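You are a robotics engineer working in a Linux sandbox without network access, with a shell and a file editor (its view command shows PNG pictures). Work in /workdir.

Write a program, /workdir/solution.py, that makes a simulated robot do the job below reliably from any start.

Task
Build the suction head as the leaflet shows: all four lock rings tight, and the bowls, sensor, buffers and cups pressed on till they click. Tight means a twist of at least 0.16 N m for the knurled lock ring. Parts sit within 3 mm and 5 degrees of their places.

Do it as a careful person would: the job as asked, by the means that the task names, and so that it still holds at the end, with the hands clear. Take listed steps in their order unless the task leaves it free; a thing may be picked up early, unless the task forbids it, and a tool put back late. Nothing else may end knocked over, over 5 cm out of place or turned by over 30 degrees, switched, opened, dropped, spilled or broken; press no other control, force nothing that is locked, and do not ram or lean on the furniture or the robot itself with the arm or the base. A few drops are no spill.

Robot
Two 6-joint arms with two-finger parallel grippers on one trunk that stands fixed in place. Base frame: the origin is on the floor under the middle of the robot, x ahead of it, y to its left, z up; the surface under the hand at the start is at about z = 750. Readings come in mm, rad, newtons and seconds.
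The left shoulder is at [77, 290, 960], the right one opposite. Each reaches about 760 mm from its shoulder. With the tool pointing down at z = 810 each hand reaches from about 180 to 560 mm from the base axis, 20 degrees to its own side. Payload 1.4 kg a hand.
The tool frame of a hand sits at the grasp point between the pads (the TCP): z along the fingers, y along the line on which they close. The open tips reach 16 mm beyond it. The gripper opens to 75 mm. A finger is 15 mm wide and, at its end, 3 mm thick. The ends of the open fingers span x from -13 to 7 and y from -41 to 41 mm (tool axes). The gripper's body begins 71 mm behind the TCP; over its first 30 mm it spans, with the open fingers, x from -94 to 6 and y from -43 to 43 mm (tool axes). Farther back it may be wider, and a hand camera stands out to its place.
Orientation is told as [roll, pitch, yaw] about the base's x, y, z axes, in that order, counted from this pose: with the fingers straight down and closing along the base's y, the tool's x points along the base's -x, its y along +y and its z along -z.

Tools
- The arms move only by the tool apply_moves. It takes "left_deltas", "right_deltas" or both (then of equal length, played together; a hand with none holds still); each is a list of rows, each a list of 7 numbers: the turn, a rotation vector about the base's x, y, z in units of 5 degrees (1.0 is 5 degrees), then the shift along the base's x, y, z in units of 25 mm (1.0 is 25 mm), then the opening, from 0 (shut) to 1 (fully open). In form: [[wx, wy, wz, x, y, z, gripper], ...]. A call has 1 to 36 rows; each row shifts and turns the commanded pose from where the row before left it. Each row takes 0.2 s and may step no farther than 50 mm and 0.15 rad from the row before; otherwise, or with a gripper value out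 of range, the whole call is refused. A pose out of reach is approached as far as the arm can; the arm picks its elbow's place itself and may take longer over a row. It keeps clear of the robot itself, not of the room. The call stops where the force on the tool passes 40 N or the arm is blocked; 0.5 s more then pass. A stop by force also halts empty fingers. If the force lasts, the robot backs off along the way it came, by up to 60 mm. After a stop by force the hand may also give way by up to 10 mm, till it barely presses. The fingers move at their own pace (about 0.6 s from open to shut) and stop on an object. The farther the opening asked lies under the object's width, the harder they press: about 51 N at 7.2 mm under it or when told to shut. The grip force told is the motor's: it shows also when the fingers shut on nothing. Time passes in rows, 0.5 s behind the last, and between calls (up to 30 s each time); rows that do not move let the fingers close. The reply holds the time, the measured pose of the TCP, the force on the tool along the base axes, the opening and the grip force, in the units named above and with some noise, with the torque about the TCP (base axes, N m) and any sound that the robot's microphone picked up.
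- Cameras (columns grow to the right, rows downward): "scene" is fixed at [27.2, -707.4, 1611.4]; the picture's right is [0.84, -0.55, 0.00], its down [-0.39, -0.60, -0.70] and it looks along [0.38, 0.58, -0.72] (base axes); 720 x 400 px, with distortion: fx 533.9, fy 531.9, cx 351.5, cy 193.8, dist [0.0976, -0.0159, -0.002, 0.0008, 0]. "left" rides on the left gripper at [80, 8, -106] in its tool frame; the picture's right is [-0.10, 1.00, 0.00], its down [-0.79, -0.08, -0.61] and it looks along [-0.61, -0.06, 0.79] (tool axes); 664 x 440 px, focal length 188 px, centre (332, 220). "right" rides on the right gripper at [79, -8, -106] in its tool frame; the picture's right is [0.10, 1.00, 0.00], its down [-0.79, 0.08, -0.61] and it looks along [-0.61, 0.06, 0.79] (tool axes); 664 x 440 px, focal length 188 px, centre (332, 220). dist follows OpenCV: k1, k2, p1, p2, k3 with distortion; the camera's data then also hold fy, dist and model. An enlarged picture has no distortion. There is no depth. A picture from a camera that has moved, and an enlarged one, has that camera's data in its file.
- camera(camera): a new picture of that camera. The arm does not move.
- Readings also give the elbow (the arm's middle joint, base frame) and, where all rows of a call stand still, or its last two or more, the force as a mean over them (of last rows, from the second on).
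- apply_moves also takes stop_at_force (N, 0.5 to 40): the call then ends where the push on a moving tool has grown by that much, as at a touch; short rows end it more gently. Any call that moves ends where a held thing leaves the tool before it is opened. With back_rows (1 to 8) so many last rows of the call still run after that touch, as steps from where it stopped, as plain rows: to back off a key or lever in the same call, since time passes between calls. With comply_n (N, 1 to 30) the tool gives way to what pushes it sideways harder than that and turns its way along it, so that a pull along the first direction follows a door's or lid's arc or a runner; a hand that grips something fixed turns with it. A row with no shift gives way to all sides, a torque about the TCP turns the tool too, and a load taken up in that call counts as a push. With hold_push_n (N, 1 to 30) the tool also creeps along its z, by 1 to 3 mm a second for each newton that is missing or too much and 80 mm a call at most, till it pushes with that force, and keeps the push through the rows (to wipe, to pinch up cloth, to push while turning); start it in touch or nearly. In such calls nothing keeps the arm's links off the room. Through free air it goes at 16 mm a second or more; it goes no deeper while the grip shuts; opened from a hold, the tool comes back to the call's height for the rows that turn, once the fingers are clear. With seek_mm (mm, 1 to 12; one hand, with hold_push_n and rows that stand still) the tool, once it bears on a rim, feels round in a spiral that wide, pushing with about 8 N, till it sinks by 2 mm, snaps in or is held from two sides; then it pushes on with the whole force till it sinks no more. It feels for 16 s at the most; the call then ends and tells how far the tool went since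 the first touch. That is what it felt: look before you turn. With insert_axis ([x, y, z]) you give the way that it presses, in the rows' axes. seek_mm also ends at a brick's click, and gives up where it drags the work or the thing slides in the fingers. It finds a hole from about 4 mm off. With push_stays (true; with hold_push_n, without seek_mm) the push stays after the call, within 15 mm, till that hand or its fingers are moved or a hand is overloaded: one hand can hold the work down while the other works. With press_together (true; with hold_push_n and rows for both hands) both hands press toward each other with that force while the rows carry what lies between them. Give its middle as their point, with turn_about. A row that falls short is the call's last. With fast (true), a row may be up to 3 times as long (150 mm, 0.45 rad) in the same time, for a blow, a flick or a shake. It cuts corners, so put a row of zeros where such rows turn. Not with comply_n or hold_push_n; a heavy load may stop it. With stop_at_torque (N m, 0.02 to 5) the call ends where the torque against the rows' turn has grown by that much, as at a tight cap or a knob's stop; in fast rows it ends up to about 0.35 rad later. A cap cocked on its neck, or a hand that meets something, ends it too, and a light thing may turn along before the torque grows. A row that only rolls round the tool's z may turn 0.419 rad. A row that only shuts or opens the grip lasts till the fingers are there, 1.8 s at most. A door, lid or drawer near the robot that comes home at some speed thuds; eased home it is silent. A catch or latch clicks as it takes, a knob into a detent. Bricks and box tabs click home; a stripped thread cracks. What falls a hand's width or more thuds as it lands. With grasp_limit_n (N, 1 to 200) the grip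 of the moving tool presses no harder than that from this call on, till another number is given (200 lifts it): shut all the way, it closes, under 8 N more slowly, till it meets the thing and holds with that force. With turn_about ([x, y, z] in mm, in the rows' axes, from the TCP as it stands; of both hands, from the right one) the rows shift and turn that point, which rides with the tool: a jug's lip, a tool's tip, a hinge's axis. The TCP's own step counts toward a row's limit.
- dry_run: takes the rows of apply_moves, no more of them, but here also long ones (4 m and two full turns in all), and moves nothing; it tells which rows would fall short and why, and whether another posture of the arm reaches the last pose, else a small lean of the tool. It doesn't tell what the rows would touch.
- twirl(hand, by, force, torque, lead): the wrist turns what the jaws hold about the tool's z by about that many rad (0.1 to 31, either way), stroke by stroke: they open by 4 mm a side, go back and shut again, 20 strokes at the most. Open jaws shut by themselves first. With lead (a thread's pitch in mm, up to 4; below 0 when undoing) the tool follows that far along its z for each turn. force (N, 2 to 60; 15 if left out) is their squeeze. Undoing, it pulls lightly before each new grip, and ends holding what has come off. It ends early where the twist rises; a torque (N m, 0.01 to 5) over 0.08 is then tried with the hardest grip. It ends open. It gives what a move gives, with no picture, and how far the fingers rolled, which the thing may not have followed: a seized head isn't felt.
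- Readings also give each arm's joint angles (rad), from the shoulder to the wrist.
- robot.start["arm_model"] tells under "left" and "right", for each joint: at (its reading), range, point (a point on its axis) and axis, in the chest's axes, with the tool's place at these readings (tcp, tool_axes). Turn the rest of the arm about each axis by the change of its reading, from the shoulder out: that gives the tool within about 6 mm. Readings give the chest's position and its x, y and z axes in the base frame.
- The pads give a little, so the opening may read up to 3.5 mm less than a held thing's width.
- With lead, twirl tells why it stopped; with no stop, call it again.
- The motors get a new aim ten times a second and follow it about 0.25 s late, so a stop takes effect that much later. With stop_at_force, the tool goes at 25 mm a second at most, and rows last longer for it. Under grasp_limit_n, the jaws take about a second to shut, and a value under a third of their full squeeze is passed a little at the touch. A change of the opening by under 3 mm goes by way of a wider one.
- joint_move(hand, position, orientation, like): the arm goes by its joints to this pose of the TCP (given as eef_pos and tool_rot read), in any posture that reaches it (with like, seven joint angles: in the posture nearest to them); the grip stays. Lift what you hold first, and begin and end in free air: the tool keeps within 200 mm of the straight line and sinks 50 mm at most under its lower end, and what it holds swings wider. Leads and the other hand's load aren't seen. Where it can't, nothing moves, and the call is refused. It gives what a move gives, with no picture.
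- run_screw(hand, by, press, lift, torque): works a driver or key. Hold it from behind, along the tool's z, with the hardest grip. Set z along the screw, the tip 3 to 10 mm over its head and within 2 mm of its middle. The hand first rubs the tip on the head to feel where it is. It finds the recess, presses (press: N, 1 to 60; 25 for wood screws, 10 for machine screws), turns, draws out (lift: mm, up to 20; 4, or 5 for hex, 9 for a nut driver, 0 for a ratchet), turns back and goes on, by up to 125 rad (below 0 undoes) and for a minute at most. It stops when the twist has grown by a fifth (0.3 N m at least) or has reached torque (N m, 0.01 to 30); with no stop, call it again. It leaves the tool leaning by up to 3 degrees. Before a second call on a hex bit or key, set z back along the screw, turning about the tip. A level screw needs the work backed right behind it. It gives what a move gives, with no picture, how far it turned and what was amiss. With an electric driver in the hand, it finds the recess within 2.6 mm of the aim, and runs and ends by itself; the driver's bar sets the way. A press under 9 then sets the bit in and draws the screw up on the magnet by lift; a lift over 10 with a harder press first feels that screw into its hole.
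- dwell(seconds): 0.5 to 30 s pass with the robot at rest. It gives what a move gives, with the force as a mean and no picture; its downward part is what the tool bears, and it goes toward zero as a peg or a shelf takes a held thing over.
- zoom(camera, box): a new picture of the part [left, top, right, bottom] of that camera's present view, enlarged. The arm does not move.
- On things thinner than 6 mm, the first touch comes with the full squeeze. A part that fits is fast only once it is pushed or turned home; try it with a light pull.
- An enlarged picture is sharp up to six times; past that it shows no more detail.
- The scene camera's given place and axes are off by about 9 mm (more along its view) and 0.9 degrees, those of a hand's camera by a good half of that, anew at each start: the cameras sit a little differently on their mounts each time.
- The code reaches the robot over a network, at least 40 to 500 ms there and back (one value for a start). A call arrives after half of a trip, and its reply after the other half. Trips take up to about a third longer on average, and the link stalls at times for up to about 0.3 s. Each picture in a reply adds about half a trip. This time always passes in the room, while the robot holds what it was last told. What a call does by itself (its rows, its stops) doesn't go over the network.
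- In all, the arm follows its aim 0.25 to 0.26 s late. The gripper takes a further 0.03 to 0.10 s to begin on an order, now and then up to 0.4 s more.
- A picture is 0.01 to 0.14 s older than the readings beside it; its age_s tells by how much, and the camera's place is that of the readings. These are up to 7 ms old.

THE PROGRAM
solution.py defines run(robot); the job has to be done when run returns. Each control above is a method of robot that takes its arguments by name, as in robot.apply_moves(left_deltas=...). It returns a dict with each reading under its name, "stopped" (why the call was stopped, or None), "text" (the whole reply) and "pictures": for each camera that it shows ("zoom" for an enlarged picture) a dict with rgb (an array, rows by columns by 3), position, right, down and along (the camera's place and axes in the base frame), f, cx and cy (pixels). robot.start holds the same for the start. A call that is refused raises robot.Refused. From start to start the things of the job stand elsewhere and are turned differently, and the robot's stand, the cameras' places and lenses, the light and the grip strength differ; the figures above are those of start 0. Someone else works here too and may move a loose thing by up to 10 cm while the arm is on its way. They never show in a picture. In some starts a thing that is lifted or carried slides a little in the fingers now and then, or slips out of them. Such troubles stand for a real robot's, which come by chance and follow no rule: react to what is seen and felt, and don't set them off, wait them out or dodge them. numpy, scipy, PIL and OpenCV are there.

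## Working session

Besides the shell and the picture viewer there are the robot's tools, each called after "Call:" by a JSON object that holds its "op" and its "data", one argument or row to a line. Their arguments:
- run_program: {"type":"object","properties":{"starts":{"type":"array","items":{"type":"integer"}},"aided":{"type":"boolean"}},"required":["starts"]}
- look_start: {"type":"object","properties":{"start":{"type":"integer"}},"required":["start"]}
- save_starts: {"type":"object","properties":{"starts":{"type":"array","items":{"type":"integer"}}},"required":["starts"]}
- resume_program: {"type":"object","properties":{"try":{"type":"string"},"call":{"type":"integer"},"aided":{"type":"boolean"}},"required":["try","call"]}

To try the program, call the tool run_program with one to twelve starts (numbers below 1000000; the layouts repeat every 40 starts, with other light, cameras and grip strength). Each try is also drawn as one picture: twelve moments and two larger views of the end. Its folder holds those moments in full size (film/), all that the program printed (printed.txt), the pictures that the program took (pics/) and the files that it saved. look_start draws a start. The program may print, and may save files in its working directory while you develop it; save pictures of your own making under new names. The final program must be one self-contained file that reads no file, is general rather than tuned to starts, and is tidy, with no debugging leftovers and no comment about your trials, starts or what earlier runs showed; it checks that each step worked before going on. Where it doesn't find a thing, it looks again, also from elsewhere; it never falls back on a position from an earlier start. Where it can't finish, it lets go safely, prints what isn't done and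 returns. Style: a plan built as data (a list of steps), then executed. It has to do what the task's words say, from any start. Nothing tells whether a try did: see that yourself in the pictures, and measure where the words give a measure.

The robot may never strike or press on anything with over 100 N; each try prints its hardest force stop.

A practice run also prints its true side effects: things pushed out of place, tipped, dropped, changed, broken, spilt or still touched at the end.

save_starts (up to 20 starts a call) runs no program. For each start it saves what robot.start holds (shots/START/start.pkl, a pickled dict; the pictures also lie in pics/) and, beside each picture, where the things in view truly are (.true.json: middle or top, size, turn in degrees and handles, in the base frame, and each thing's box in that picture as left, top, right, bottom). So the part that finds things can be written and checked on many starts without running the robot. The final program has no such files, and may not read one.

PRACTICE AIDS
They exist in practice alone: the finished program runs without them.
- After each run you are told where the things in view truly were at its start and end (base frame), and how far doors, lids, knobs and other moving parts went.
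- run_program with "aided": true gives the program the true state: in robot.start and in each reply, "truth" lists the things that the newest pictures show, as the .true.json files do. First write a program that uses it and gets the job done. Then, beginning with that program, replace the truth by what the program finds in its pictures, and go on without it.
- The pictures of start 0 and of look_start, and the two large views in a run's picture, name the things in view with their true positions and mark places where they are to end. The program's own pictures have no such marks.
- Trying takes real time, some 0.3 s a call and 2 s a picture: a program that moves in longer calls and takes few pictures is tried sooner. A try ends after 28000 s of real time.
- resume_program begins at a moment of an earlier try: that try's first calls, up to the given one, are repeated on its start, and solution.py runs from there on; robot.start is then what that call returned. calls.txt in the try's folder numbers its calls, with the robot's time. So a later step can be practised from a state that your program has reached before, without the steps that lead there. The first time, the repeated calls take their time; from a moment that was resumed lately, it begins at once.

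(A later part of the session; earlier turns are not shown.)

```bash
cd /workdir && cat src/i_hands.py
```

```text
# ---------------------------------------------------------------- handling

def moved_with(tool, before, after):
    """A tool pose that keeps its place on a part whose foot and axis have changed."""
    across = np.cross(before[:3, 2], after[:3, 2])
    rotation = turn(unit(across) * angle_between(before[:3, 2], after[:3, 2]))
    return pose_of(rotation @ tool[:3, :3], after[:3, 3] + rotation @ (tool[:3, 3] - before[:3, 3]))


def hover_over(bench, part, goal):
    """Plan a loose part's next carry toward the goal, and go over it with the hand that is to take it."""
    for _ in range(3):
        if not part.plain:
            bench.inspect(part)
        move = plan_move(bench, part, goal)
        arm, part.pose = move.arm, move.start.pose
        print('pick', part.kind, part.middle, part.axis, arm.hand, 'tilt %.0f cost %.1f' % (np.degrees(np.arctan2(-move.hold[0, 2], -move.hold[2, 2])), move.cost), 'direct' if move.end is goal else move.end.pose[:3, 2:].T.ravel())  # DEV
        arm.opening, arm.intent = move.start.opening, move.tool
        over = shifted(move.tool, 40 * arm.way_up(move.tool))
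        bench.travel(arm, arm.raised(arm.calibration.joints(over), max(over[2, 3] + 5, 85)))
        bench.look(arm)
        if bench.confirm(arm, part, 45):
            return move
    raise Trouble(f"the {part.kind} is not seen at one place", part.middle)


def pick(bench, part, move):
    """Get the fingers around a part, grip it and lift it."""
    arm, way = move.arm, move.arm.way_up(move.tool)
    for attempt in range(3):
        tool = moved_with(move.tool, move.start.pose, part.pose)
        above = part.hull[:, 2].max() + 4 - carry(tool, finger_corners(arm.opening, 1))[:, 2].min()
        if not attempt:
            arm.follow([arm.calibration.joints(shifted(tool, (above + 14) * way))])
        arm.land(shifted(tool, above * way), 10 * way, PADS[0], 1.3, 3)
        arm.descend(tool[2, 3], way)
        if not bench.confirm(arm, part, 36):
            raise Trouble(f"the {part.kind} is not between the fingers")
        miss = carry(inverse(arm.pose), carry(moved_with(move.tool, move.start.pose, part.pose), PADS[0])) - PADS[0]
        print('  at part', miss)  # DEV
        if (np.abs(miss) < np.array([3.0, 2.3, 3.0]) + 0.7 * attempt).all():
            break
        arm.slide((above + 10) * way)
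    else:
        raise Trouble(f"the fingers do not get around the {part.kind}", part.middle)
    hold = inverse(arm.pose) @ part.pose
    arm.grip(0)
    arm.held, arm.hold = part, pose_of(frame_along(unit(hold[:3, 2] * [1, 0, 1])), hold[:3, 3] * [1, 0, 1])
    arm.grasp, part.plain = arm.hold, False
    if not arm.holding:
        arm.held = None
        bench.forget(part)
        raise Trouble(f"the fingers did not shut on the {part.kind}", part.middle)
    arm.slide(35 * way)
    arm.rise(PLATE_Z + STEM_HEIGHT + 6 if ground_height(part.middle) == PLATE_Z else 60)
    check_hold(arm, bench.look(arm, carry(arm.pose @ arm.hold, part.shape.hull), 14))


def check_hold(arm, view):
    """Measure anew how the held part sits in the fingers."""
    part, shape = arm.held, arm.held.shape
    if not arm.holding:
        raise Trouble(f"the {part.kind} has slipped from the fingers")
    tool = view.pose @ inverse(arm.calibration.mount)
    view.uncover(0 * view.bare)
    arm.hide_hand(view, 0)
    expected = tool @ arm.grasp
    frame = np.kron(np.eye(2), frame_toward(expected[:3, 2], tool[:3, 1]))
    frame[:3, 3:] = np.cross(frame[:3, :3].T, expected[:3, 3] - carry(tool, PADS[0])).T
    leans, lean = ((-9, -6, -3, 0, 3, 6, 9), 0.03) if part.kind == "cup" else ((0,), 0.012)
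    slid = shape.slipped(view, expected, tool, leans)
    if slid is not None:
        expected = shape.fit([view], slid, frame @ np.diag([0.4, 3, 3, 0.02, lean, 0.005]) ** 2 @ frame.T,
                             depth={"spring": 8.0, "ring": 3.0}.get(part.kind, 1.0))[0]
    part.pose, share = shape.fit([view], expected, frame @ np.diag([0.4, 0.5, 1.5, 0.015, lean, 0.012]) ** 2 @ frame.T)
    print('  hold', round(part.score([view]), 2), round(share, 2), 'w %.1f' % arm.width, np.linalg.inv(frame) @ np.r_[part.pose[:3, 3] - expected[:3, 3], np.cross(expected[:3, 2], part.axis)] * [1, 1, 1, 57, 57, 57])  # DEV
    dev_part([view], shape, part.pose, 'hold')  # DEV
    arm.grasp, arm.hold = inverse(tool) @ expected, inverse(tool) @ part.pose


def carry_over(bench, arm, pose, rise, height):
    """Carry the held part to this height over a pose.  Gives that pose, turned as suits the arm."""
    part, poses = arm.held, spun(pose, 48)
    costs = posture_costs(arm, poses @ inverse(arm.hold), rise, GRIPS[part.kind][0] + 8, bench.solids(part), 1.0)
    if costs.min() == np.inf:
        raise Trouble(f"the {part.kind} cannot be brought to its place as it is held")
    pose = poses[np.argmin(costs)]
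    arm.intent = pose @ inverse(arm.hold)
    bench.travel(arm, arm.calibration.joints(shifted(pose, height * Z) @ inverse(arm.hold)))
    bench.look(arm)
    return pose


def poise(bench, arm, pose, within):
    """Hold the part at a pose in free air, as exactly as that across the way down."""
    for attempt in range(4):
        held = carry(arm.pose @ arm.hold, arm.held.shape.hull)
        check_hold(arm, bench.look(arm, np.r_[held, [pose[:3, 3], [*pose[:2, 3], PLATE_Z]]], 22))
        miss = arm.load - pose[:3, 3]
        print('  over', miss, (arm.pose @ arm.hold)[:2, 2] * 57)  # DEV
        if attempt and np.hypot(*miss[:2]) < within * (0.7 + 0.3 * attempt):
            return
        arm.land(moved_with(arm.pose, arm.pose @ arm.hold, pose), 9 * Z, arm.hold[:3, 3], 0.8 * within)


def lower(arm, foot):
    """Lower the held part in short stages till its foot is at a point, or it is held up or pushed aside."""
    while arm.load[2] > foot[2] + 1.5:
        before, stage = arm.load[2], min(arm.load[2] - foot[2], 14)
        arm.slide(-stage * Z)
        print('  lower', arm.load - PLATE_Z * Z, arm.reply[arm.hand + '_force'], arm.snapped)  # DEV
        if before - arm.load[2] < 0.55 * stage or np.hypot(*(arm.load - foot)[:2]) > 4.5:
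            return


def let_go(arm):
    """Open the fingers a little and lift them clear of the part."""
    arm.relax()
    part, arm.held = arm.held, None
    part.pose = arm.pose @ arm.hold
    arm.grip(arm.width + 10)
    tips = carry(arm.pose, finger_corners(arm.width, 1))[:, 2].min()
    arm.slide((part.hull[:, 2].max() + 5 - tips) * Z, 8.0)
    return part


def lay_down(bench, arm, pose):
    """Leave the held part on the mat."""
    pose = carry_over(bench, arm, pose, 40, 30)
    poise(bench, arm, shifted(pose, 8 * Z), 4.0)
    lower(arm, pose[:3, 3] - 2 * Z)
    let_go(arm)
    arm.rise(60)


def put_aside(bench, arm):
    """Leave the held part on a free spot of the mat, standing if it is held so that it can."""
    part, shape = arm.held, arm.held.shape
    axes = np.r_[[Z], shape.lying_axes(8), [-Z]]
    spots = free_spots(bench, part, arm.load)
    for axis in axes:
        for spot in spots:
            pose = shape.placed(shape.resting(spot[None, None], axis[None])[0, 0], axis)
            tools = spun(pose, 48) @ inverse(arm.hold)
            if posture_costs(arm, tools, 40, arm.width + 10, bench.solids(part), 0.7).min() < np.inf:
                return lay_down(bench, arm, pose)
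    raise Trouble(f"no spot to put the {part.kind} down")


def sweep_around(bench, ring):
    """The arm and the tool poses that make the longest clockwise stroke around a ring on its stem."""
    options = []
    for arm in bench.arms:
        for tilt in range(0, 51, 10):
            tools = spun(ring.pose, 48) @ inverse(hold_at(tilt, 10))
            able = np.tile(posture_costs(arm, shifted(tools, -10 * Z), 40, 36, bench.solids(ring)) < 4.5, 2)
            for first in np.flatnonzero(able[:48] & ~able[47:95]):
                count = np.argmin(able[first:])
                worth = min(count, 28) - tilt / 5 + 2 * (arm is bench.working)
                options += [(worth, arm, tools[(first + np.arange(count)) % 48])] if count > 6 else []
    if not options:
        raise Trouble("no hand can turn a ring")
    return max(options, key=lambda option: option[0])[1:]


def grip_ring(arm, tools):
    """Shut the fingers on a ring.  Gives the postures that turn it along the tool poses."""
    arm.grip(0)
    if abs(arm.width - GRIPS["ring"][0] + 1.5) > 3:
        raise Trouble("the fingers did not shut on the ring")
    return [arm.calibration.joints(tool) for tool in shifted(tools, -2 * Z)]


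def stroke(arm, tools, brisk):
    """Grip a ring, turn it along the tool poses, let it go and turn back.
    Gives how far the hand turned and whether the twist stopped it."""
    path = grip_ring(arm, tools)
    stopped = arm.follow(path[:0:-3 if brisk else -1][::-1], stop_at_torque=TWIST, fast=brisk)
    reached = np.argmax(np.einsum("nij,ij->n", tools[:, :3, :3], arm.pose[:3, :3]))
    print('  stroke', brisk, reached * 7.5, 'w', arm.width, carry(arm.pose, PADS[0]) - carry(tools[reached], PADS[0]), arm.reply[arm.hand + '_force'], arm.reply[arm.hand + '_ft_torque'], arm.reply['t'], 'STOP' if stopped else '')  # DEV
    arm.grip(36)
    arm.follow([arm.calibration.joints(tool) for tool in [*tools[:max(reached, 1):3][::-1], tools[0]]], fast=True)
    return reached * 2 * np.pi / 48, bool(stopped)


def cinch(arm, tools):
    """Twist a ring on in small steps, and let go while it bears the twist.  Tells if that made it tight."""
    path = grip_ring(arm, tools[:5])
    for joints in np.linspace(path[0], path[-1], 11)[1:]:
        arm.follow([joints] * 3)
        twist = arm.reply[arm.hand + "_ft_torque"][2] - WRIST_FRICTION
        print('  cinch %.2f' % twist, arm.reply[arm.hand + '_force'])  # DEV
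        if twist > TWIST:
            break
    arm.grip(36)
    arm.follow([arm.calibration.joints(tools[0])])
    return twist > TWIST
```

```bash
cd /workdir && grep -n -v -E '^  (lower|over|hold|stroke|cinch)' runs/023_start0/dev.txt | cut -c1-220 | tail -150
```

```text
412:pick ring [-91.1  415.89  -5.09] [0. 0. 1.] left tilt 30 cost 3.4 direct
413:  confirm ring 0.83 0.83 [-92.21 416.42 -12.51] moved [-1.11  0.53  0.08]
414:  land [ 2.36  1.61 -2.82]
415:  land [4.03 0.93 0.21]
416:  land [3.99 0.61 0.93]
417:  confirm ring 0.68 0.77 [-91.2  416.02 -12.64] moved [ 1.01 -0.4  -0.13]
418:  at part [ 0.34  6.31 -0.2 ]
419:  land [ 1.4   0.11 -1.05]
420:  land [ 1.17  0.79 -0.35]
421:  confirm ring 0.67 0.78 [-89.8  415.7  -12.74] moved [ 1.4  -0.32 -0.1 ]
422:  at part [ 0.34  4.04 -0.26]
423:  land [-0.37 -1.77 -1.6 ]
424:  land [ 2.58 -2.44  0.28]
425:  land [ 0.89 -0.54 -0.51]
426:  confirm ring 0.67 0.8 [-88.98 415.6  -12.78] moved [ 0.82 -0.1  -0.04]
427:  at part [-2.03  3.9   0.03]
428:slip on the ring at (-38.0, 95.0): the fingers do not get around the ring
429:TROUBLE 668
430:    LOOSE 0.99 0.99 [ 0.72 -1.07  1.43  0.06 -0.15  0.02]
431:  patches 52 
432:  patches 33 [(55, 559, 0.3), (55, 535, 0.3), (-112, 415, 0.22), (31, 559, 0.22), (55, 511, 0.21), (31, 535, 0.17), (-40, 559, 0.17), (-88, 415, 0.16), (-208, 343, 0.14), (-232, 343, 0.13), (-64, 415, 0.13), (-88, 43
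433:  guess ring [-208.24  343.95    8.8 ] [0.48 0.88 0.04] 0.49 1
434:  guess filter [-209.71  347.61   10.7 ] [ 0.14 -0.09 -0.99] 0.48 1
435:  guess ring [ 69.27 574.66   1.29] [-0.51  0.85  0.12] 0.38 2
436:  guess ring [ 60.95 539.69  -0.36] [0.54 0.41 0.74] 0.37 2
437:  guess bowl [ 59.95 543.22  12.75] [0.51 0.36 0.78] 0.35 2
438:  guess ring [-97.18 415.6    1.18] [-0.91  0.42  0.08] 0.35 3
439:  guess bowl [ 53.39 554.1   11.39] [ 0.57  0.4  -0.72] 0.35 2
440:  guess filter [-94.75 414.04  -0.96] [-0.91  0.41  0.1 ] 0.33 3
441:  guess filter [ 64.68 564.57  -2.  ] [-0.1  -0.99  0.  ] 0.32 2
442:  guess bowl [-199.03  348.07   21.07] [-0.18  0.1  -0.98] 0.32 1
443:  guess filter [ 59.74 544.29   3.24] [-0.52 -0.36 -0.77] 0.32 2
444:  inspect ring 0.19 0.48 [ 0.99 -0.04  0.17]
445:pick ring [-69.6   25.26  43.57] [ 0.98 -0.    0.21] right tilt 70 cost 5.9 direct
446:  confirm ring 0.47 0.49 [-74.73  23.99  42.09] moved [ 2.21 -1.29  0.08]
447:  land [-0.57  3.3   4.08]
448:  land [1.9  1.96 7.25]
449:  land [1.21 0.76 2.61]
450:  confirm ring 0.5 0.5 [-73.1   25.91  42.4 ] moved [1.63 1.92 0.31]
451:  at part [1.35 0.4  2.55]
452:slip on the ring at (-38.0, 95.0): the fingers did not shut on the ring
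453:TROUBLE 699
454:  patches 109 
455:  patches 33 [(-65, 25, 0.28), (-65, 1, 0.26), (-65, -22, 0.26), (-65, 49, 0.24), (-65, -94, 0.24), (-65, 97, 0.23), (-65, -46, 0.22), (-65, -70, 0.22), (-65, 73, 0.22), (-137, 1, 0.21), (78, 169, 0.21), (78, 145, 0.
456:  guess ring [ 89.1  107.62  14.91] [-0.84 -0.05 -0.54] 0.42 3
457:  guess ring [ 90.87 108.51  11.68] [-0.86  0.01 -0.51] 0.4 3
458:  guess bowl [-68.13 -93.77  50.67] [ 0.42 -0.31 -0.85] 0.4 2
459:  guess ring [ 54.47 127.84  12.94] [-0.03 -1.    0.01] 0.38 3
460:  guess ring [ 90.97 133.53  11.71] [-0.85 -0.02 -0.53] 0.32 2
461:  found ring [ 89.1  107.62  14.91] [-0.84 -0.05 -0.54] False
462:  inspect ring 0.23 0.59 [-0.83 -0.04 -0.56]
463:slip on the ring at (-38.0, 95.0): no way to grip the ring
464:TROUBLE 719
465:  patches 52 
466:  patches 33 [(100, 191, 0.25), (100, 167, 0.24), (100, 143, 0.23), (100, 119, 0.22), (28, 95, 0.21), (100, 71, 0.19), (100, 0, 0.18), (100, 47, 0.18), (100, 23, 0.18), (100, -24, 0.18), (-43, 95, 0.16), (100, 95, 0.
467:  guess filter [103.04  93.81   2.59] [0.84 0.03 0.54] 0.44 3
468:  guess ring [108.68  95.96   1.56] [-0.99 -0.06 -0.1 ] 0.43 3
469:  guess filter [102.58 -39.24   8.46] [ 0.99 -0.12 -0.08] 0.41 2
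470:  guess filter [102.2  -37.03   8.45] [ 1.    0.01 -0.08] 0.41 2
471:  guess ring [ 98.38 -41.22   1.44] [ 1.    0.01 -0.08] 0.39 2
472:  guess ring [108.49 104.73   1.41] [-1.   -0.01 -0.07] 0.38 3
473:  guess bowl [109.18 -25.45  15.03] [ 1.    0.01 -0.08] 0.37 2
474:  guess filter [102.65 117.45   2.6 ] [-0.84 -0.05 -0.55] 0.36 3
475:  guess bowl [109.03 -43.53  14.78] [ 0.99 -0.07 -0.09] 0.36 2
476:  guess ring [ 90.69 179.34  14.86] [-0.91 -0.01 -0.42] 0.35 3
477:  guess ring [103.64 185.35   1.09] [-1.   -0.01  0.05] 0.32 3
478:  guess bowl [109.07 -14.74  15.01] [ 1.   -0.01 -0.08] 0.32 3
479:  guess filter [102.59 136.09   2.57] [-0.84  0.   -0.54] 0.32 3
480:slip on the ring at (-38.0, 95.0): no way to grip the ring
481:TROUBLE 732
482:  patches 52 
483:  patches 33 [(100, 191, 0.25), (100, 167, 0.24), (100, 143, 0.23), (100, 119, 0.21), (28, 95, 0.21), (100, 71, 0.2), (100, 0, 0.19), (100, 47, 0.19), (100, 23, 0.18), (100, -24, 0.18), (-43, 95, 0.15), (76, 239, 0.1
484:  guess ring [96.1  93.82  3.26] [-0.9   0.   -0.44] 0.46 3
485:  guess filter [100.81  94.95   6.46] [-0.84 -0.07 -0.54] 0.45 3
486:  guess bowl [108.68 -33.48  15.03] [ 1.    0.01 -0.08] 0.42 2
487:  guess filter [102.36 -41.33   8.36] [ 0.99 -0.09 -0.08] 0.41 2
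488:  guess filter [101.81 -38.75   9.09] [ 1.    0.01 -0.08] 0.39 2
489:  guess ring [ 98.35 -41.21   1.52] [ 1.   -0.03 -0.09] 0.38 2
490:  guess ring [ 93.79 105.73   7.66] [-0.9   0.   -0.43] 0.38 3
491:  guess ring [ 92.34 181.71  11.46] [-0.9  -0.01 -0.43] 0.37 3
492:  guess filter [101.68 112.72   2.19] [-0.89 -0.01 -0.45] 0.35 3
493:  guess filter [101.73 159.12   2.19] [-0.89 -0.01 -0.45] 0.33 3
494:  guess bowl [109.12 -14.41  14.76] [ 1.    0.02 -0.09] 0.31 3
495:pick ring [-88.98 415.6   -5.28] [0. 0. 1.] left tilt 40 cost 3.9 direct
496:  confirm ring 0.75 0.88 [-90.13 416.93 -13.02] moved [-1.16  1.33 -0.25]
497:  land [ 0.99 -1.4   2.53]
498:  land [ 1.68 -1.52  1.28]
499:  land [-2.75  0.63 -1.88]
500:  confirm ring 0.74 0.79 [-89.6  417.36 -13.21] moved [ 0.53  0.42 -0.19]
501:  at part [0.04 5.11 0.57]
502:  land [1.74 0.97 4.48]
503:  land [ 2.16 -0.11  4.16]
504:  land [ 1.1  -0.17  1.71]
505:  confirm ring 0.74 0.81 [-89.2  417.85 -13.43] moved [ 0.4   0.5  -0.22]
506:  at part [1.86 2.92 0.48]
507:  slipped 0.21 [0. 0.] -0.5 
509:slip on the ring at (-38.0, 95.0): the arm was stopped in row 1 (left hand): the held thing left the tool; the commanded pose is now the measured one
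510:TROUBLE 765
511:    LOOSE 0.98 0.98 [-0.52 -0.38  1.2  -0.05 -0.13 -0.18]
512:  patches 55 
513:  patches 33 [(48, 561, 0.31), (48, 537, 0.29), (-95, 417, 0.21), (48, 513, 0.2), (24, 561, 0.19), (-119, 417, 0.17), (24, 537, 0.16), (-71, 417, 0.15), (-47, 561, 0.14), (-23, 561, 0.14), (-215, 345, 0.14), (-239, 3
514:  guess filter [-214.1   350.64    0.66] [ 0.06 -0.05 -1.  ] 0.41 1
515:  guess ring [-249.83  334.63    1.49] [-0.94 -0.05  0.33] 0.41 1
516:  guess bowl [ 53.42 551.    11.48] [ 0.56  0.33 -0.76] 0.38 2
517:  guess ring [ 61.61 571.69   1.61] [ 0.42 -0.9  -0.1 ] 0.38 2
518:  guess ring [-209.64  344.33    8.44] [0.37 0.93 0.09] 0.38 1
519:  guess bowl [ 49.37 549.9   12.46] [-0.67 -0.4   0.63] 0.38 2
520:  guess filter [ 60.38 569.55   3.08] [0.73 0.07 0.68] 0.37 2
521:  guess ring [ 62.67 532.22   2.12] [-0.49 -0.43 -0.75] 0.33 2
522:  guess filter [-97.47 419.54  -0.88] [0.27 0.96 0.1 ] 0.32 3
523:  guess filter [ 62.47 540.44   3.24] [-0.52 -0.36 -0.77] 0.32 2
524:  guess filter [-89.83 417.85  -1.2 ] [0.26 0.96 0.07] 0.3 3
525:  found ring [-92.26 422.21  -4.5 ] [0. 0. 1.] False
526:  inspect ring 0.76 0.76 [-0.  0.  1.]
527:pick ring [-91.78 422.72  -4.99] [0. 0. 1.] left tilt 30 cost 2.6 direct
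528:  confirm ring 0.8 0.88 [-91.45 422.81 -12.5 ] moved [ 0.34  0.09 -0.  ]
529:  land [-0.1  -1.1   5.22]
530:  confirm ring 0.79 0.78 [-90.52 423.98 -12.86] moved [ 0.93  1.18 -0.36]
531:  at part [2.69 2.59 0.57]
532:  land [-0.2  -0.3   5.62]
533:  confirm ring 0.8 0.8 [-90.6  424.3  -12.95] moved [-0.08  0.31 -0.1 ]
534:  at part [ 0.77  4.51 -0.19]
535:  land [-0.2  -0.54  1.79]
536:  confirm ring 0.79 0.84 [-89.83 424.5  -13.02] moved [ 0.77  0.2  -0.07]
537:  at part [0.81 1.61 0.88]
538:  slipped 0.84 [0. 0.] -0.5 
540:  slipped 0.82 [0. 0.] -0.5 
543:  land [-0.5   3.62 -2.7 ]
544:  land [-1.22 -0.04 -1.19]
545:  land [-0.68  1.02 -0.65]
546:  land [-1.96  0.12 -3.86]
547:  slipped 0.79 [0. 0.] -0.5 
550:  land [-2.05  0.14  0.42]
551:  land [-1.76 -0.19 -1.12]
552:  land [-1.57  0.2  -1.21]
553:  land [0.09 0.9  0.34]
554:  slipped 0.81 [0. 0.] -0.5 
559:  height ring 0.73 0.79 [-38.    95.01  33.94]
560:CHECKPOINT 9 825
561:STEP 9 tighten the ring at (-38.0, 95.0) t 1356.8
562:sweep right 172.5 20.000000000000032
563:  land [ 0.96 -2.94 -1.23]
564:  land [ 0.34 -1.97 -1.51]
565:  land [-0.04 -2.15 -2.38]
566:  land [-0.32 -1.68 -3.18]
586:  height ring 0.78 0.86 [-38.08  94.94  25.31]
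587:CHECKPOINT 10 899
588:STEP 10 slip on the ring at (-38.0, -95.0) t 1501.7
589:slip on the ring at (-38.0, -95.0): no way to grip the ring
590:TROUBLE 899
```

View /workdir/runs/023_start0/film.png

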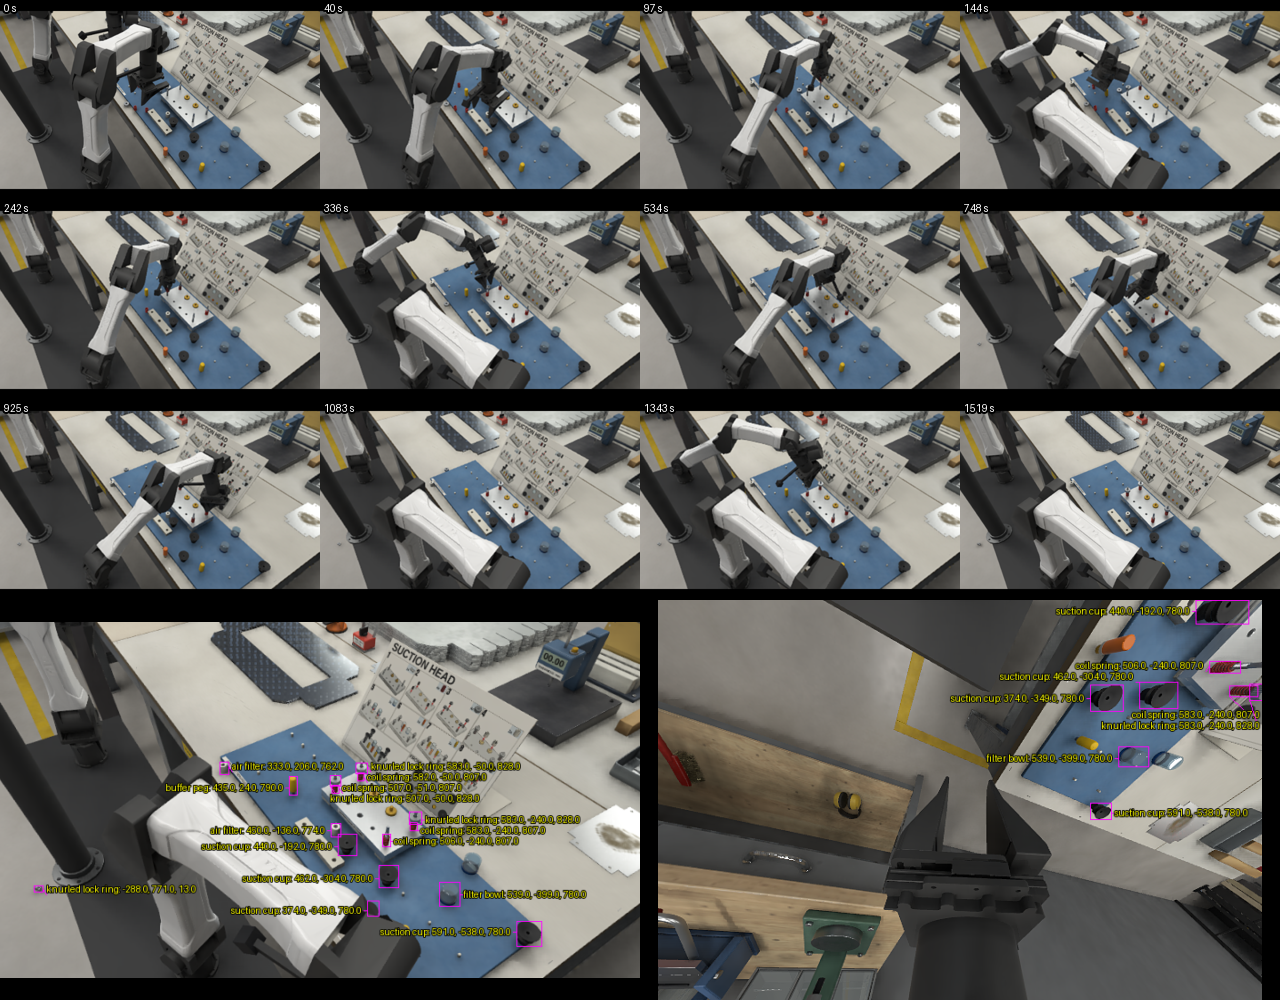

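```bash
cd /workdir && grep -n -v -E '^  (lower|over|stroke|cinch|guess|patches)' runs/023_start0/dev.txt | cut -c1-200 | head -290 | tail -200
```

```text
125:  inspect spring 0.92 0.93 [ 0.01 -0.   -1.  ]
126:pick spring [-160.13   85.23   12.82] [0. 0. 1.] right tilt 10 cost 4.2 direct
127:  confirm spring 0.89 0.69 [-160.06   85.3    -0.19] moved [ 0.06  0.08 -0.02]
128:  land [-0.04  0.45  0.67]
129:  confirm spring 0.9 0.56 [-160.09   85.26   -0.27] moved [-0.03 -0.04 -0.07]
130:  at part [ 0.07 -0.31 -1.48]
131:  slipped 0.83 [0. 0.] 1.0 
132:  hold 0.85 0.59 w 13.0 [ 0.2   0.15 -0.95 -0.07  0.08  0.  ]
133:  slipped 0.82 [0. 0.] 0.5 
134:  hold 0.84 0.48 w 13.0 [ 0.18  0.12 -0.76  0.03 -0.12  0.  ]
136:  land [-0.04 -0.71  3.05]
137:  slipped 0.84 [0. 0.] 1.0 
138:  hold 0.84 0.5 w 13.0 [ 0.19  0.12 -0.76  0.04 -0.11  0.  ]
140:  land [-1.08 -1.06 -1.09]
141:  land [ 0.83 -0.72  0.84]
142:  land [-0.05 -0.85  1.55]
143:  slipped 0.84 [0. 0.] 0.5 
144:  hold 0.85 0.52 w 13.0 [ 0.18  0.12 -0.78  0.06 -0.1  -0.  ]
150:  height spring 0.74 0.67 [-37.97 -95.07  -1.13]
151:CHECKPOINT 4 208
152:STEP 4 slip on the ring at (38.0, 95.0) t 294.3
153:pick ring [-37.89 164.82   7.5 ] [0. 0. 1.] right tilt 30 cost 2.0 direct
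154:  confirm ring 0.7 0.75 [-37.89 164.84   0.  ] moved [0.   0.02 0.  ]
155:  land [-1.67 -0.96 -3.4 ]
156:  land [-1.09  1.57  0.03]
157:  land [-4.06 -0.13 -5.13]
158:  confirm ring 0.36 0.73 [-37.78 164.36  -0.18] moved [ 0.11 -0.48 -0.18]
159:slip on the ring at (38.0, 95.0): the ring is not between the fingers
160:TROUBLE 217
161:pick ring [ 10.99 157.04   7.5 ] [0. 0. 1.] left tilt 40 cost 2.6 direct
162:  confirm ring 0.81 0.91 [ 11.11 157.05   0.01] moved [0.13 0.02 0.01]
163:  land [-2.41  0.3  -0.6 ]
164:  land [-0.8  -0.6  -1.33]
165:  confirm ring 0.63 0.84 [ 11.7  157.22  -0.01] moved [ 0.59  0.16 -0.02]
166:  at part [-0.56  3.67 -0.04]
167:  land [-1.54 -1.08 -1.31]
168:  land [ 0.19 -1.66  0.54]
169:  land [-2.14 -0.17 -2.86]
170:  confirm ring 0.65 0.83 [ 11.34 157.55  -0.19] moved [-0.36  0.33 -0.18]
171:  at part [-0.39  3.56  1.98]
172:  land [0.09 1.65 1.39]
173:  land [-0.47  0.88 -0.97]
174:  confirm ring 0.67 0.86 [ 11.4  157.16  -0.01] moved [ 0.06 -0.39  0.18]
175:  at part [-0.67  0.1   1.41]
176:slip on the ring at (38.0, 95.0): the arm was stopped in row 2 (left hand): the held thing left the tool; the commanded pose is now the measured one
177:TROUBLE 244
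192:  found ring [  7.56 158.79   7.5 ] [0. 0. 1.] True
193:pick ring [  7.56 158.79   7.5 ] [0. 0. 1.] left tilt 40 cost 4.3 direct
194:  confirm ring 0.84 0.89 [  7.44 158.64  -0.01] moved [-0.12 -0.15 -0.01]
195:  land [-1.88  2.88 -6.75]
196:  land [-0.29 -1.82 -1.54]
197:  land [-2.65  0.66 -5.11]
198:  confirm ring 0.7 0.88 [  7.14 158.87  -0.23] moved [-0.3   0.23 -0.22]
199:  at part [-5.8   0.92  0.31]
200:  land [ 0.65  0.19 -2.73]
201:  confirm ring 0.66 0.91 [  6.93 159.13  -0.42] moved [-0.21  0.26 -0.19]
202:  at part [-2.38 -0.49 -1.51]
203:  slipped 0.73 [0. 0.] 0.0 
204:  hold 0.72 0.85 w 24.8 [-0.1  -0.05  0.09 -0.2  -0.14  0.  ]
205:  slipped 0.67 [0. 0.] 0.0 
206:  hold 0.69 0.77 w 24.8 [-0.11 -0.06  0.12 -0.36 -0.06  0.  ]
208:  land [-1.97  1.46 -5.09]
209:  land [-1.75  3.87 -2.21]
210:  land [-1.99  1.2  -5.36]
211:  land [-2.21  0.85 -7.09]
212:  slipped 0.63 [0. 0.] 0.5 
213:  hold 0.64 0.73 w 24.8 [-0.09 -0.06  0.18 -0.63 -0.06  0.  ]
215:  land [-3.04  0.88 -2.76]
216:  land [-4.09  4.36 -2.5 ]
217:  land [-1.44  1.19 -8.55]
218:  land [-1.77  1.12 -4.25]
219:  slipped 0.64 [0. 0.] 0.0 
220:  hold 0.64 0.72 w 24.8 [-0.1  -0.06  0.2  -0.62 -0.04  0.  ]
222:  land [-1.63  1.   -7.85]
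223:  land [-1.44  1.88 -3.84]
224:  land [-0.77  1.04 -2.69]
225:  land [ 0.03 -0.57  2.94]
226:  slipped 0.69 [0. 0.] 0.0 
227:  hold 0.69 0.79 w 24.8 [-0.1  -0.06  0.16 -0.38  0.1   0.  ]
231:  height ring 0.71 0.84 [38.   95.01 33.91]
232:CHECKPOINT 5 300
233:STEP 5 tighten the ring at (38.0, 95.0) t 437.2
234:sweep right 120.0 40.000000000000014
235:  land [-1.86 -2.29 -2.29]
236:  land [-3.45 -3.52 -6.39]
237:  land [-1.91 -2.25 -5.95]
238:  land [-1.32 -1.76 -1.28]
265:  height ring 0.75 0.78 [38.07 95.   26.36]
266:CHECKPOINT 6 399
267:STEP 6 slip on the ring at (38.0, -95.0) t 602.4
268:  inspect ring 0.82 0.84 [-0.03  0.01  1.  ]
269:pick ring [-215.03  183.6    -4.43] [0. 0. 1.] right tilt 20 cost 3.3 direct
270:  confirm ring 0.87 0.91 [-215.51  185.16  -11.97] moved [-0.48  1.56 -0.04]
271:  land [ 2.09 -0.14  1.91]
272:  land [2.01 2.13 4.45]
273:  land [0.54 2.99 2.91]
274:  confirm ring 0.87 0.88 [-215.77  185.5   -12.03] moved [-0.26  0.35 -0.06]
275:  at part [ 0.67 -1.75 -0.52]
276:slip on the ring at (38.0, -95.0): the ring has slipped from the fingers
277:TROUBLE 418
278:    LOOSE 0.98 0.98 [ 1.32 -0.02 -0.55  0.08  0.12  0.24]
291:  found ring [-176.03   63.19   21.59] [ 0.85 -0.01  0.53] False
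292:  inspect ring 0.22 0.32 [ 1.   -0.08  0.05]
293:slip on the ring at (38.0, -95.0): the ring is gone from its place
294:TROUBLE 438
303:  found ring [-74.57  26.63  34.88] [0.66 0.02 0.75] False
304:  inspect ring 0.19 0.5 [-0.98  0.06 -0.21]
305:pick ring [-68.9   18.4   37.59] [-0.97  0.05 -0.22] right tilt -60 cost 4.6 direct
306:  confirm ring 0.35 0.33 [-64.46  17.72  38.25] moved [-2.86 -0.29 -1.03]
307:  inspect ring 0.19 0.5 [0.98 0.   0.21]
308:pick ring [-70.08  28.22  43.32] [ 0.97 -0.    0.25] right tilt 70 cost 6.2 [   0.    0.    1. -170.  185.    0.]
309:  confirm ring 0.52 0.64 [-75.1   27.31  41.57] moved [ 2.25 -0.9   0.12]
310:  land [-2.43 -2.1  -0.78]
311:  land [-0.21 -0.96  0.91]
312:  confirm ring 0.52 0.48 [-73.83  26.89  41.66] moved [ 1.27 -0.42  0.09]
313:  at part [-3.2   1.25 -0.38]
314:  land [-3.43 -1.79 -3.31]
315:  land [-3.15  0.03 -0.53]
316:  land [-1.03 -0.04 -0.66]
317:  confirm ring 0.57 0.62 [-73.19  22.93  41.38] moved [ 0.63 -3.96 -0.28]
318:slip on the ring at (38.0, -95.0): the ring is not between the fingers
319:TROUBLE 480
320:  inspect ring 0.77 0.77 [-0.01  0.    1.  ]
321:pick ring [-93.2  417.03  -4.93] [0. 0. 1.] left tilt 10 cost 1.5 [   0.    0.    1. -132.  111.    0.]
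322:  confirm ring 0.79 0.81 [-92.43 416.67 -12.46] moved [ 0.78 -0.37 -0.03]
323:  land [ 3.22 -0.66 -1.15]
324:  land [ 3.47  1.06 -1.91]
325:  land [ 2.25  1.18 -3.45]
326:  confirm ring 0.74 0.86 [-91.37 416.14 -12.54] moved [ 1.06 -0.53 -0.08]
327:  at part [ 1.48  5.22 -2.84]
328:  land [4.65 1.   0.15]
329:  land [3.85 0.9  0.28]
330:  land [ 1.67 -0.02 -2.08]
331:  confirm ring 0.8 0.88 [-91.07 415.96 -12.57] moved [ 0.3  -0.18 -0.03]
332:  at part [-0.38  4.29 -1.47]
333:  land [ 3.65 -0.93 -0.57]
334:  land [ 1.79  0.56 -1.16]
335:  land [ 1.69  0.11 -1.83]
336:  confirm ring 0.76 0.85 [-91.1  415.89 -12.59] moved [-0.03 -0.07 -0.02]
337:  at part [0.   6.74 0.79]
338:slip on the ring at (38.0, -95.0): the fingers do not get around the ring
339:TROUBLE 513
340:    LOOSE 0.99 0.99 [ 0.88 -1.08  1.53  0.07 -0.14  0.01]
353:  inspect ring 0.84 0.85 [0.   0.04 1.  ]
354:pick ring [-39.12 164.51   7.62] [0. 0. 1.] right tilt 30 cost 2.4 direct
355:  confirm ring 0.71 0.72 [-39.02 164.33   0.09] moved [ 0.1  -0.18 -0.03]
356:  land [-0.87 -1.93 -1.77]
357:  land [ 1.59 -1.72  0.65]
358:  land [-0.27 -1.51 -2.83]
359:  confirm ring 0.52 0.7 [-39.45 164.57   0.17] moved [-0.42  0.23  0.07]
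360:  at part [-1.52  0.66 -0.09]
361:  slipped 0.77 [0. 0.] -1.5 
362:  hold 0.77 0.82 w 24.6 [ 0.03 -0.15  1.65 -0.56  0.05  0.  ]
363:  slipped 0.79 [0. 0.] -1.5 
364:  hold 0.79 0.85 w 24.6 [ 0.04 -0.15  1.61 -0.55  0.02  0.  ]
366:  land [ 1.65 -2.02  0.58]
367:  land [ 1.79 -0.72  1.68]
368:  land [ 1.69  0.87 -1.84]
369:  land [ 3.41  1.12 -0.19]
370:  slipped 0.77 [0. 0.] -1.5 
371:  hold 0.75 0.73 w 24.6 [ 0.03 -0.09  1.31  0.13  0.14 -0.  ]
373:  land [ 0.97  0.94 -3.09]
374:  land [-0.72 -0.57 -3.93]
375:  land [-0.6   0.39  2.99]
376:  slipped 0.72 [0. 0.] -1.5 
377:  hold 0.73 0.76 w 24.6 [ 0.01 -0.11  1.43 -0.12  0.25  0.  ]
382:  height ring 0.68 0.82 [ 37.99 -94.96  33.96]
383:CHECKPOINT 7 566
384:STEP 7 tighten the ring at (38.0, -95.0) t 882.5
385:sweep right 142.5 19.999999999999975
386:  land [-3.25 -1.99  0.71]
387:  land [-3.35 -0.86 -0.12]
388:  land [-3.28  0.02  4.15]
389:  land [-3.19 -1.31  0.84]
409:  height ring 0.76 0.86 [ 38.05 -95.01  26.38]
410:CHECKPOINT 8 645
411:STEP 8 slip on the ring at (-38.0, 95.0) t 1014.6
412:pick ring [-91.1  415.89  -5.09] [0. 0. 1.] left tilt 30 cost 3.4 direct
413:  confirm ring 0.83 0.83 [-92.21 416.42 -12.51] moved [-1.11  0.53  0.08]
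414:  land [ 2.36  1.61 -2.82]
415:  land [4.03 0.93 0.21]
416:  land [3.99 0.61 0.93]
417:  confirm ring 0.68 0.77 [-91.2  416.02 -12.64] moved [ 1.01 -0.4  -0.13]
418:  at part [ 0.34  6.31 -0.2 ]
419:  land [ 1.4   0.11 -1.05]
420:  land [ 1.17  0.79 -0.35]
421:  confirm ring 0.67 0.78 [-89.8  415.7  -12.74] moved [ 1.4  -0.32 -0.1 ]
422:  at part [ 0.34  4.04 -0.26]
423:  land [-0.37 -1.77 -1.6 ]
424:  land [ 2.58 -2.44  0.28]
425:  land [ 0.89 -0.54 -0.51]
426:  confirm ring 0.67 0.8 [-88.98 415.6  -12.78] moved [ 0.82 -0.1  -0.04]
427:  at part [-2.03  3.9   0.03]
428:slip on the ring at (-38.0, 95.0): the fingers do not get around the ring
429:TROUBLE 668
430:    LOOSE 0.99 0.99 [ 0.72 -1.07  1.43  0.06 -0.15  0.02]
444:  inspect ring 0.19 0.48 [ 0.99 -0.04  0.17]
445:pick ring [-69.6   25.26  43.57] [ 0.98 -0.    0.21] right tilt 70 cost 5.9 direct
446:  confirm ring 0.47 0.49 [-74.73  23.99  42.09] moved [ 2.21 -1.29  0.08]
447:  land [-0.57  3.3   4.08]
```

```bash
cd /workdir && cat src/f_arm.py
```

```text
class Arm:
    """One arm, moved in the mat's frame with its joints' friction made up for."""

    FULL_OPENING = 75.0
    FRICTION = np.array([0.0055, 0.013, 0.013, 0.008, 0.006, 0.006])
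    STIFFNESS = np.array([80, 80, 80, 10, 10, 10])  # N m per rad
    DEAD_BAND = np.array([0.0015, 0.001, 0.001, 0.0015, 0.0025, 0.003])

    def __init__(self, robot, hand, mat):
        self.robot, self.hand = robot, hand
        self.side = 1 if hand == "left" else -1
        self.chain = Chain(robot.start, hand)
        self.reading = self.chain.zero
        self.sides, self.snapped = np.zeros(6), False
        self.take(robot.start)
        self.command = self.chain.forward(self.reading)[0]
        shot = robot.start["pictures"][hand]
        self.lens = {"f": shot["f"], "middle": np.array([shot["cx"], shot["cy"]]),
                     "size": np.array(shot["rgb"].shape[1::-1])}
        self.calibration = Calibration(self.chain, inverse(self.command) @ camera_pose(shot), inverse(mat))
        self.opening = self.FULL_OPENING
        self.lead = np.array([-self.FRICTION, self.FRICTION])
        self.held = self.grasp = self.hold = None
        self.intent, self.spoilt = None, []

    # ---- readings

    def take(self, reply):
        """Keep the readings of a reply."""
        rotation = Rotation.from_euler("xyz", reply[self.hand + "_tool_rot"]).as_matrix() @ TOOL_DOWN
        joints = self.chain.solve(pose_of(rotation, reply[self.hand + "_eef_pos"]))
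        told = np.array(reply[self.hand + "_joint angles"])[Chain.JOINTS]
        joints = joints if np.abs(joints - told).max() < 0.03 else told
        self.sides = np.clip(self.sides + (joints - self.reading) / 0.003, -1, 1)
        self.reading = joints
        self.width = reply[self.hand + "_gripper_width"]
        self.snapped |= "snap" in reply["text"]
        self.reply = reply
        return reply

    @property
    def pose(self):
        return self.calibration.tool(self.reading, self.sides)

    @property
    def load(self):
        """Where the held part's foot is."""
        return carry(self.pose, self.hold[:3, 3])

    @property
    def holding(self):
        return bool(self.held) and abs(self.width - GRIPS[self.held.kind][0] + 1.5) < 4

    @property
    def foot(self):
        return carry(self.calibration.base, self.chain.points[0])

    # ---- where it can go

    def ease(self, joints):
        """How far the joints are from their limits and from a straight elbow; below 0 out of reach."""
        room = np.minimum(joints - self.chain.limits[:, 0], self.chain.limits[:, 1] - joints).min(-1)
        return np.nan_to_num(np.minimum(room - 0.04, joints[..., 2] - self.chain.straight - 0.25), nan=-1)

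    def clearance(self, joints, solids, opening=None, enough=30.0):
        """The gap that the arm, its hand and its load leave to the solids in each of these postures.
        The robot also keeps the hand off its deck as it reads the hand's place."""
        tool, points, _ = self.chain.forward(joints + self.calibration.state[Calibration.OFFSET])
        base, stand = self.calibration.base, self.calibration.stand
        balls = hand_balls(round(opening or max(self.opening, self.width)))
        hand = balls[balls[:, 0] < 9]
        own = clearance([Solid.box(ROBOT_DECK + [[-4], [4]])], carry(self.chain.forward(joints)[0], hand[:, :3]), hand[:, 3], enough)
        if self.held and opening is None:
            balls = np.r_[balls, np.pad(carry(self.hold, self.held.shape.hull), ((0, 0), (0, 1)))]
        links = [points[:, 3] + share * (points[:, 2] - points[:, 3]) for share in (0, 0.25, 0.5, 1)]
        links = carry(base, np.stack(links + [points[:, 4]], 1))
        centres = np.concatenate([carry(base @ tool, balls[:, :3]), links], 1)
        solids = solids + [Solid.box(ROBOT_DECK, stand)] + [Solid.rod(foot, Z, 60, 200) for foot in carry(stand, SHOULDERS)]
        return np.minimum(own, clearance(solids, centres, np.r_[balls[:, 3], [52] * 5], enough))

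    def way_up(self, tools):
        """The way out of tool poses for each mm of height: straight up, but close
        to the deck also away from it, as far as that lies between the fingers."""
        stand = self.calibration.stand
        local = (tools[..., :3, 3] - stand[:3, 3]) @ stand[:3, :3]
        near = ramp(local[..., :1] - ROBOT_DECK[1, 0], 55, 30) * (np.abs(local[..., 1:2]) < ROBOT_DECK[1, 1] + 30)
        closing = unit(tools[..., :3, 1] * [1, 1, 0])
        return Z + 0.5 * near * (stand[:3, 0] - closing * (closing @ stand[:3, :1]))

    def raised(self, joints, height):
        """A posture with the tool this high, drawn in toward the foot as far as that needs."""
        pose = self.calibration.rough_tool(joints)
        inward = unit((self.foot - pose[:3, 3]) * [1, 1, 0])
        shifts = max(height - self.calibration.tool(joints, self.sides)[2, 3], 0) * Z + np.arange(0, 200, 10)[:, None] * inward
        options = self.calibration.rough_joints(shifted(pose, shifts))
        return options[np.argmax(self.ease(options) > 0)] if (self.ease(options) > 0).any() else joints

    def sampled(self, waypoints, spacing):
        """Postures along straight runs of the joints, about this far apart at the hand."""
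        path = [waypoints[0]]
        for start, end in zip(waypoints, waypoints[1:]):
            poses = self.chain.forward(np.linspace(start, end, 6))[0]
            length = sum(max(np.linalg.norm(step[:3]), 300 * np.linalg.norm(step[3:]))
                         for step in map(step_between, poses, poses[1:]))
            path += list(np.linspace(start, end, int(length / spacing) + 2)[1:]) if length > 0.5 else []

    def ways_to(self, goal):
        """Waypoints to a posture: straight, then over ever greater heights, then by chance detours."""
        start, generator = self.reading, np.random.default_rng(0)
        yield [start, goal]
        lifted = [(self.raised(start, height), self.raised(goal, height)) for height in (70, 110, 150, 190, 240)]
        for first, last in lifted:
            yield [start, first, last, goal]
        for _ in range(150):
            first, last = (lifted[generator.integers(5)][end] for end in (0, 1))
            via = first + (last - first) * generator.random() + 0.35 * generator.standard_normal(6)
            if self.ease(via) > 0:
                yield [start, first, via, last, goal]

    def route(self, goal, solids):
        """Waypoints to a posture that keep clear of the solids, or None."""
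        gaps = self.clearance(np.array([self.reading, goal]), solids)
        best = (-14, None)
        for number, waypoints in enumerate(self.ways_to(goal)):
            path = self.sampled(waypoints, 10)
            along = np.arange(len(path)) * 2.0
            wanted = np.minimum(np.minimum(gaps[0] - 3 + along, gaps[1] - 3 + along[::-1]), 24)
            spare = (self.clearance(path, solids) - wanted).min()
            best = max(best, (spare, waypoints), key=lambda pair: pair[0])
            if best[0] >= (0 if number < 5 else -7):
                break
        return best[1]

    def behind_deck(self, points, eye, room=0):
        """Whether the robot's own deck, with this room around it, hides each point from an eye."""
        back = inverse(self.calibration.stand)
        return crosses_box(carry(back, points), carry(back, eye), ROBOT_DECK + [[0, -room, 0], [room] * 3])

    # ---- moving

    def send(self, commands, **options):
        """Play rows through these commanded joint angles."""
        rows, last, stretch = [], self.command, 3 if options.get("fast") else 1
        for pose in self.chain.forward(np.array(commands))[0]:
            step = step_between(last, pose)
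            count = int(max(np.linalg.norm(step[:3]) / 48, np.linalg.norm(step[3:]) / 0.145) / stretch) + 1
            row = [*step[3:] / count / (5 * DEG), *step[:3] / count / 25, self.opening / self.FULL_OPENING]
            rows += [[float(value) for value in row]] * count
            last = pose
        for first in range(0, len(rows), 36):
            self.take(self.robot.apply_moves(**{self.hand + "_deltas": rows[first:first + 36]}, **options))
            if self.reply["stopped"]:
                self.command = self.chain.forward(self.reading)[0]
                return self.reply
            if "out of reach" in self.reply["text"]:
                print('  SHORT', REC.n)  # DEV
                self.reset_command()
                if np.linalg.norm(last[:3, 3] - self.command[:3, 3]) > 12:
                    raise Trouble("the arm does not get there")
                return self.reply
        self.command = last
        return self.reply

    def follow(self, path, learn=False, **options):
        """Go through joint readings, each joint led by as much as its friction holds it back.
        With learn, the path ends in free air and tells how far that is."""
        commands, at, way, run = [], self.reading, np.zeros(6), np.zeros(6)
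        for joints in path:
            going = np.abs(joints - at) > self.DEAD_BAND
            run = np.where(going, joints - at + run * (np.sign(joints - at) == way), run)
            way, at = np.sign(run), np.where(going, joints, at)
            commands.append(at + np.where(way > 0, self.lead[1], np.where(way < 0, self.lead[0], self.lead.mean(0))))
        stopped = self.send(commands, **options)["stopped"]
        if stopped and "torque grew" not in stopped:
            raise Trouble("the arm was " + stopped, self.pose[:3, 3])
        clear = np.abs(run) > 0.006
        self.sides = np.where(clear, way, self.sides)
        if learn:
            short = np.clip(at - self.reading, -0.008, 0.008) * clear
            self.lead += short * np.where(np.array([[-1], [1]]) == way, 0.35, 0.2)
        return stopped

    def travel(self, goal, solids):
        """Go to a posture through free air."""
        waypoints = self.route(goal, solids)
        if not waypoints:
            raise Trouble("no free way for the arm")
        path = self.sampled(waypoints, 4)
        last = len(path) - 1
        marks, at = [], 0
        while at < last:
            at += max(1, min(10, 3 + at, (last - at + 1) // 2))
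            marks.append(at)
        self.follow(path[marks] if marks else [goal], learn=len(marks) > 2)

    def land(self, pose, start, point, within=0.7, tries=4):
        """Bring the tool to a pose from this offset, till a point of it is exact across that way.

        Slow corrections would only stick and slip, so each try is a new brisk approach in
        which every joint moves.  Gives how far the point is off across the way.
        """
        way = unit(start)
        for attempt in range(tries):
            goal = self.calibration.joints(pose, self.sides)
            back = goal - self.calibration.joints(shifted(pose, -start), self.sides)
            back = np.where(back < 0, -1, 1) * np.maximum(np.abs(back), 0.011)
            goal = self.calibration.joints(pose, -np.sign(back))
            self.follow([goal + back, goal + back, goal + back / 2, goal, goal], learn=True)
            miss = carry(self.pose, point) - carry(pose, point)
            print('  land', miss)  # DEV
            miss = np.linalg.norm(miss - way * (miss @ way))
            if miss < within * (1 + 0.25 * attempt):
                break
        return miss

    def line(self, shift, step):
        """Postures that shift the tool straight from where it is, as far as the arm reaches."""
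        shifts = np.linspace(0, 1, int(np.linalg.norm(shift) / step) + 2)[1:, None] * shift
        path = self.calibration.rough_joints(shifted(self.calibration.rough_tool(self.reading), shifts))
        able = self.ease(path) > min(self.ease(self.reading), -0.1) - 0.03
        return path[able] if able[0] else self.reading[None]

    def slide(self, shift, step=6.0):
        self.follow(self.line(shift, step))

    def descend(self, height, way=Z):
        """Lower the tool straight to a height."""
        self.slide((height - self.pose[2, 3]) * way)
        if self.pose[2, 3] > height + 1.5:
            self.slide((height - self.pose[2, 3]) * way)

    def rise(self, height):
        """Lift the hand till its fingertips and what they hold are at this height."""
        points = np.r_[finger_corners(self.width, 1), finger_corners(self.width, -1)]
        points = np.r_[points, carry(self.hold, self.held.shape.hull)] if self.held else points
        lift = height - carry(self.pose, points)[:, 2].min()
        if lift > 2:
            heights = self.pose[2, 3] + np.linspace(0, lift, int(lift / 20) + 2)
            path = np.array([self.raised(self.reading, z) for z in heights])
            self.follow(path[1:])

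    def grip(self, opening, **options):
        """Move the fingers alone."""
        self.opening = float(np.clip(opening, 0, self.FULL_OPENING))
        rows = [[0, 0, 0, 0, 0, 0, self.opening / self.FULL_OPENING]]
        return self.take(self.robot.apply_moves(**{self.hand + "_deltas": rows}, **options))

    def push(self, start, depth, force):
        """Press straight down from a pose, by up to this depth, and ease off again.
        Each joint is led by as much as it gives under its share of the load, so that nothing is pushed aside."""
        ends = [self.calibration.joints(shifted(start, -way * Z)) for way in (0, depth)]
        tool, points, axes = self.chain.forward(ends[0])
        torques = np.cross(axes, carry(tool, self.hold[:3, 3]) - points) @ Z * -force / 1000
        ends[1] += torques * (1 / self.STIFFNESS + self.calibration.state[Calibration.SAG])
        before = self.pose  # DEV
        self.send([*np.linspace(*ends, 9), *[ends[1]] * 3])
        print('  pushed', force, self.load - PLATE_Z * Z, step_between(before, self.pose)[3:] * 57, self.snapped, self.reply[self.hand + '_force'], self.reply[self.hand + '_ft_torque'], self.reply['stopped'] or '')  # DEV
        self.relax()
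        print('  eased', self.load - PLATE_Z * Z, self.reply[self.hand + '_force'])  # DEV

    def relax(self):
        """Command the arm to where it is, so that it presses on nothing."""
        self.send([self.reading, self.reading])

    def reset_command(self):
        """Make the robot's commanded pose the measured one, after a move that fell short."""
        self.command = self.chain.forward(self.reading)[0]
        angles = Rotation.from_matrix(self.command[:3, :3] @ TOOL_DOWN).as_euler("xyz")
        self.take(self.robot.joint_move(hand=self.hand, position=self.command[:3, 3].tolist(),
                                        orientation=angles.tolist(), like=list(self.reply[self.hand + "_joint angles"])))

    # ---- looking

    def postures_to_see(self, eye, target):
        """Postures that put the camera at the eye with the target in its free view, the easiest first."""
        mount = self.calibration.mount
        sight = frame_along(unit(target - eye)) @ turn(np.arange(24)[:, None] * 15 * DEG * Z)
        rotations = sight @ turn(12 * DEG * Y)
        joints = self.calibration.rough_joints(pose_of(rotations, eye - rotations @ mount[:3, 3]))
        joints = joints[self.ease(joints) > 0]
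        return joints[np.argsort(np.abs(joints[:, 5]) + np.abs(joints[:, 4] - np.pi / 2))]

    def picture(self, points=None, margin=0.0):
        """A view of these points, enlarged as far as they allow; the whole view without points."""
        if points is None:
            shot = self.robot.camera(camera=self.hand)["pictures"][self.hand]
        else:
            local = carry(inverse(self.pose @ self.calibration.mount), np.reshape(points, (-1, 3)))
            depth = np.maximum(local[:, 2:], 20)
            pixels = self.lens["middle"] + self.lens["f"] * local[:, :2] / depth
            room = self.lens["f"] * margin / depth
            size = self.lens["size"]
            low, high = np.clip((pixels - room).min(0), 0, size), np.clip((pixels + room).max(0), 0, size)
            half = size / 2 * np.clip(((high - low) / size).max(), 1 / 6, 0.99)
            middle = np.clip((low + high) / 2, half + 0.01, size - half - 0.01)
            box = [float(value) for value in (*(middle - half), *(middle + half))]
            shot = self.robot.zoom(camera=self.hand, box=box)["pictures"]["zoom"]
        return View(shot, self.pose @ self.calibration.mount)

    def hide_hand(self, view, depth=-100):
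        """Leave the hand out of a view's fits, as far as its fingers lie before this depth along the tool's x."""
        for side in (-1, 1):
            view.hide(np.maximum(finger_corners(self.width, side), [depth, -100, -100]), 3, self.calibration.mount)
        view.hide(HAND_CORNERS, 3, self.calibration.mount)

    def find_fingers(self):
        tips = [(x, y, z) for x, z in ((7, 19), (7, -35)) for y in (-48, 48)]
        return self.calibration.find_fingers(self.picture(carry(self.pose, tips), 9), self.width)
```

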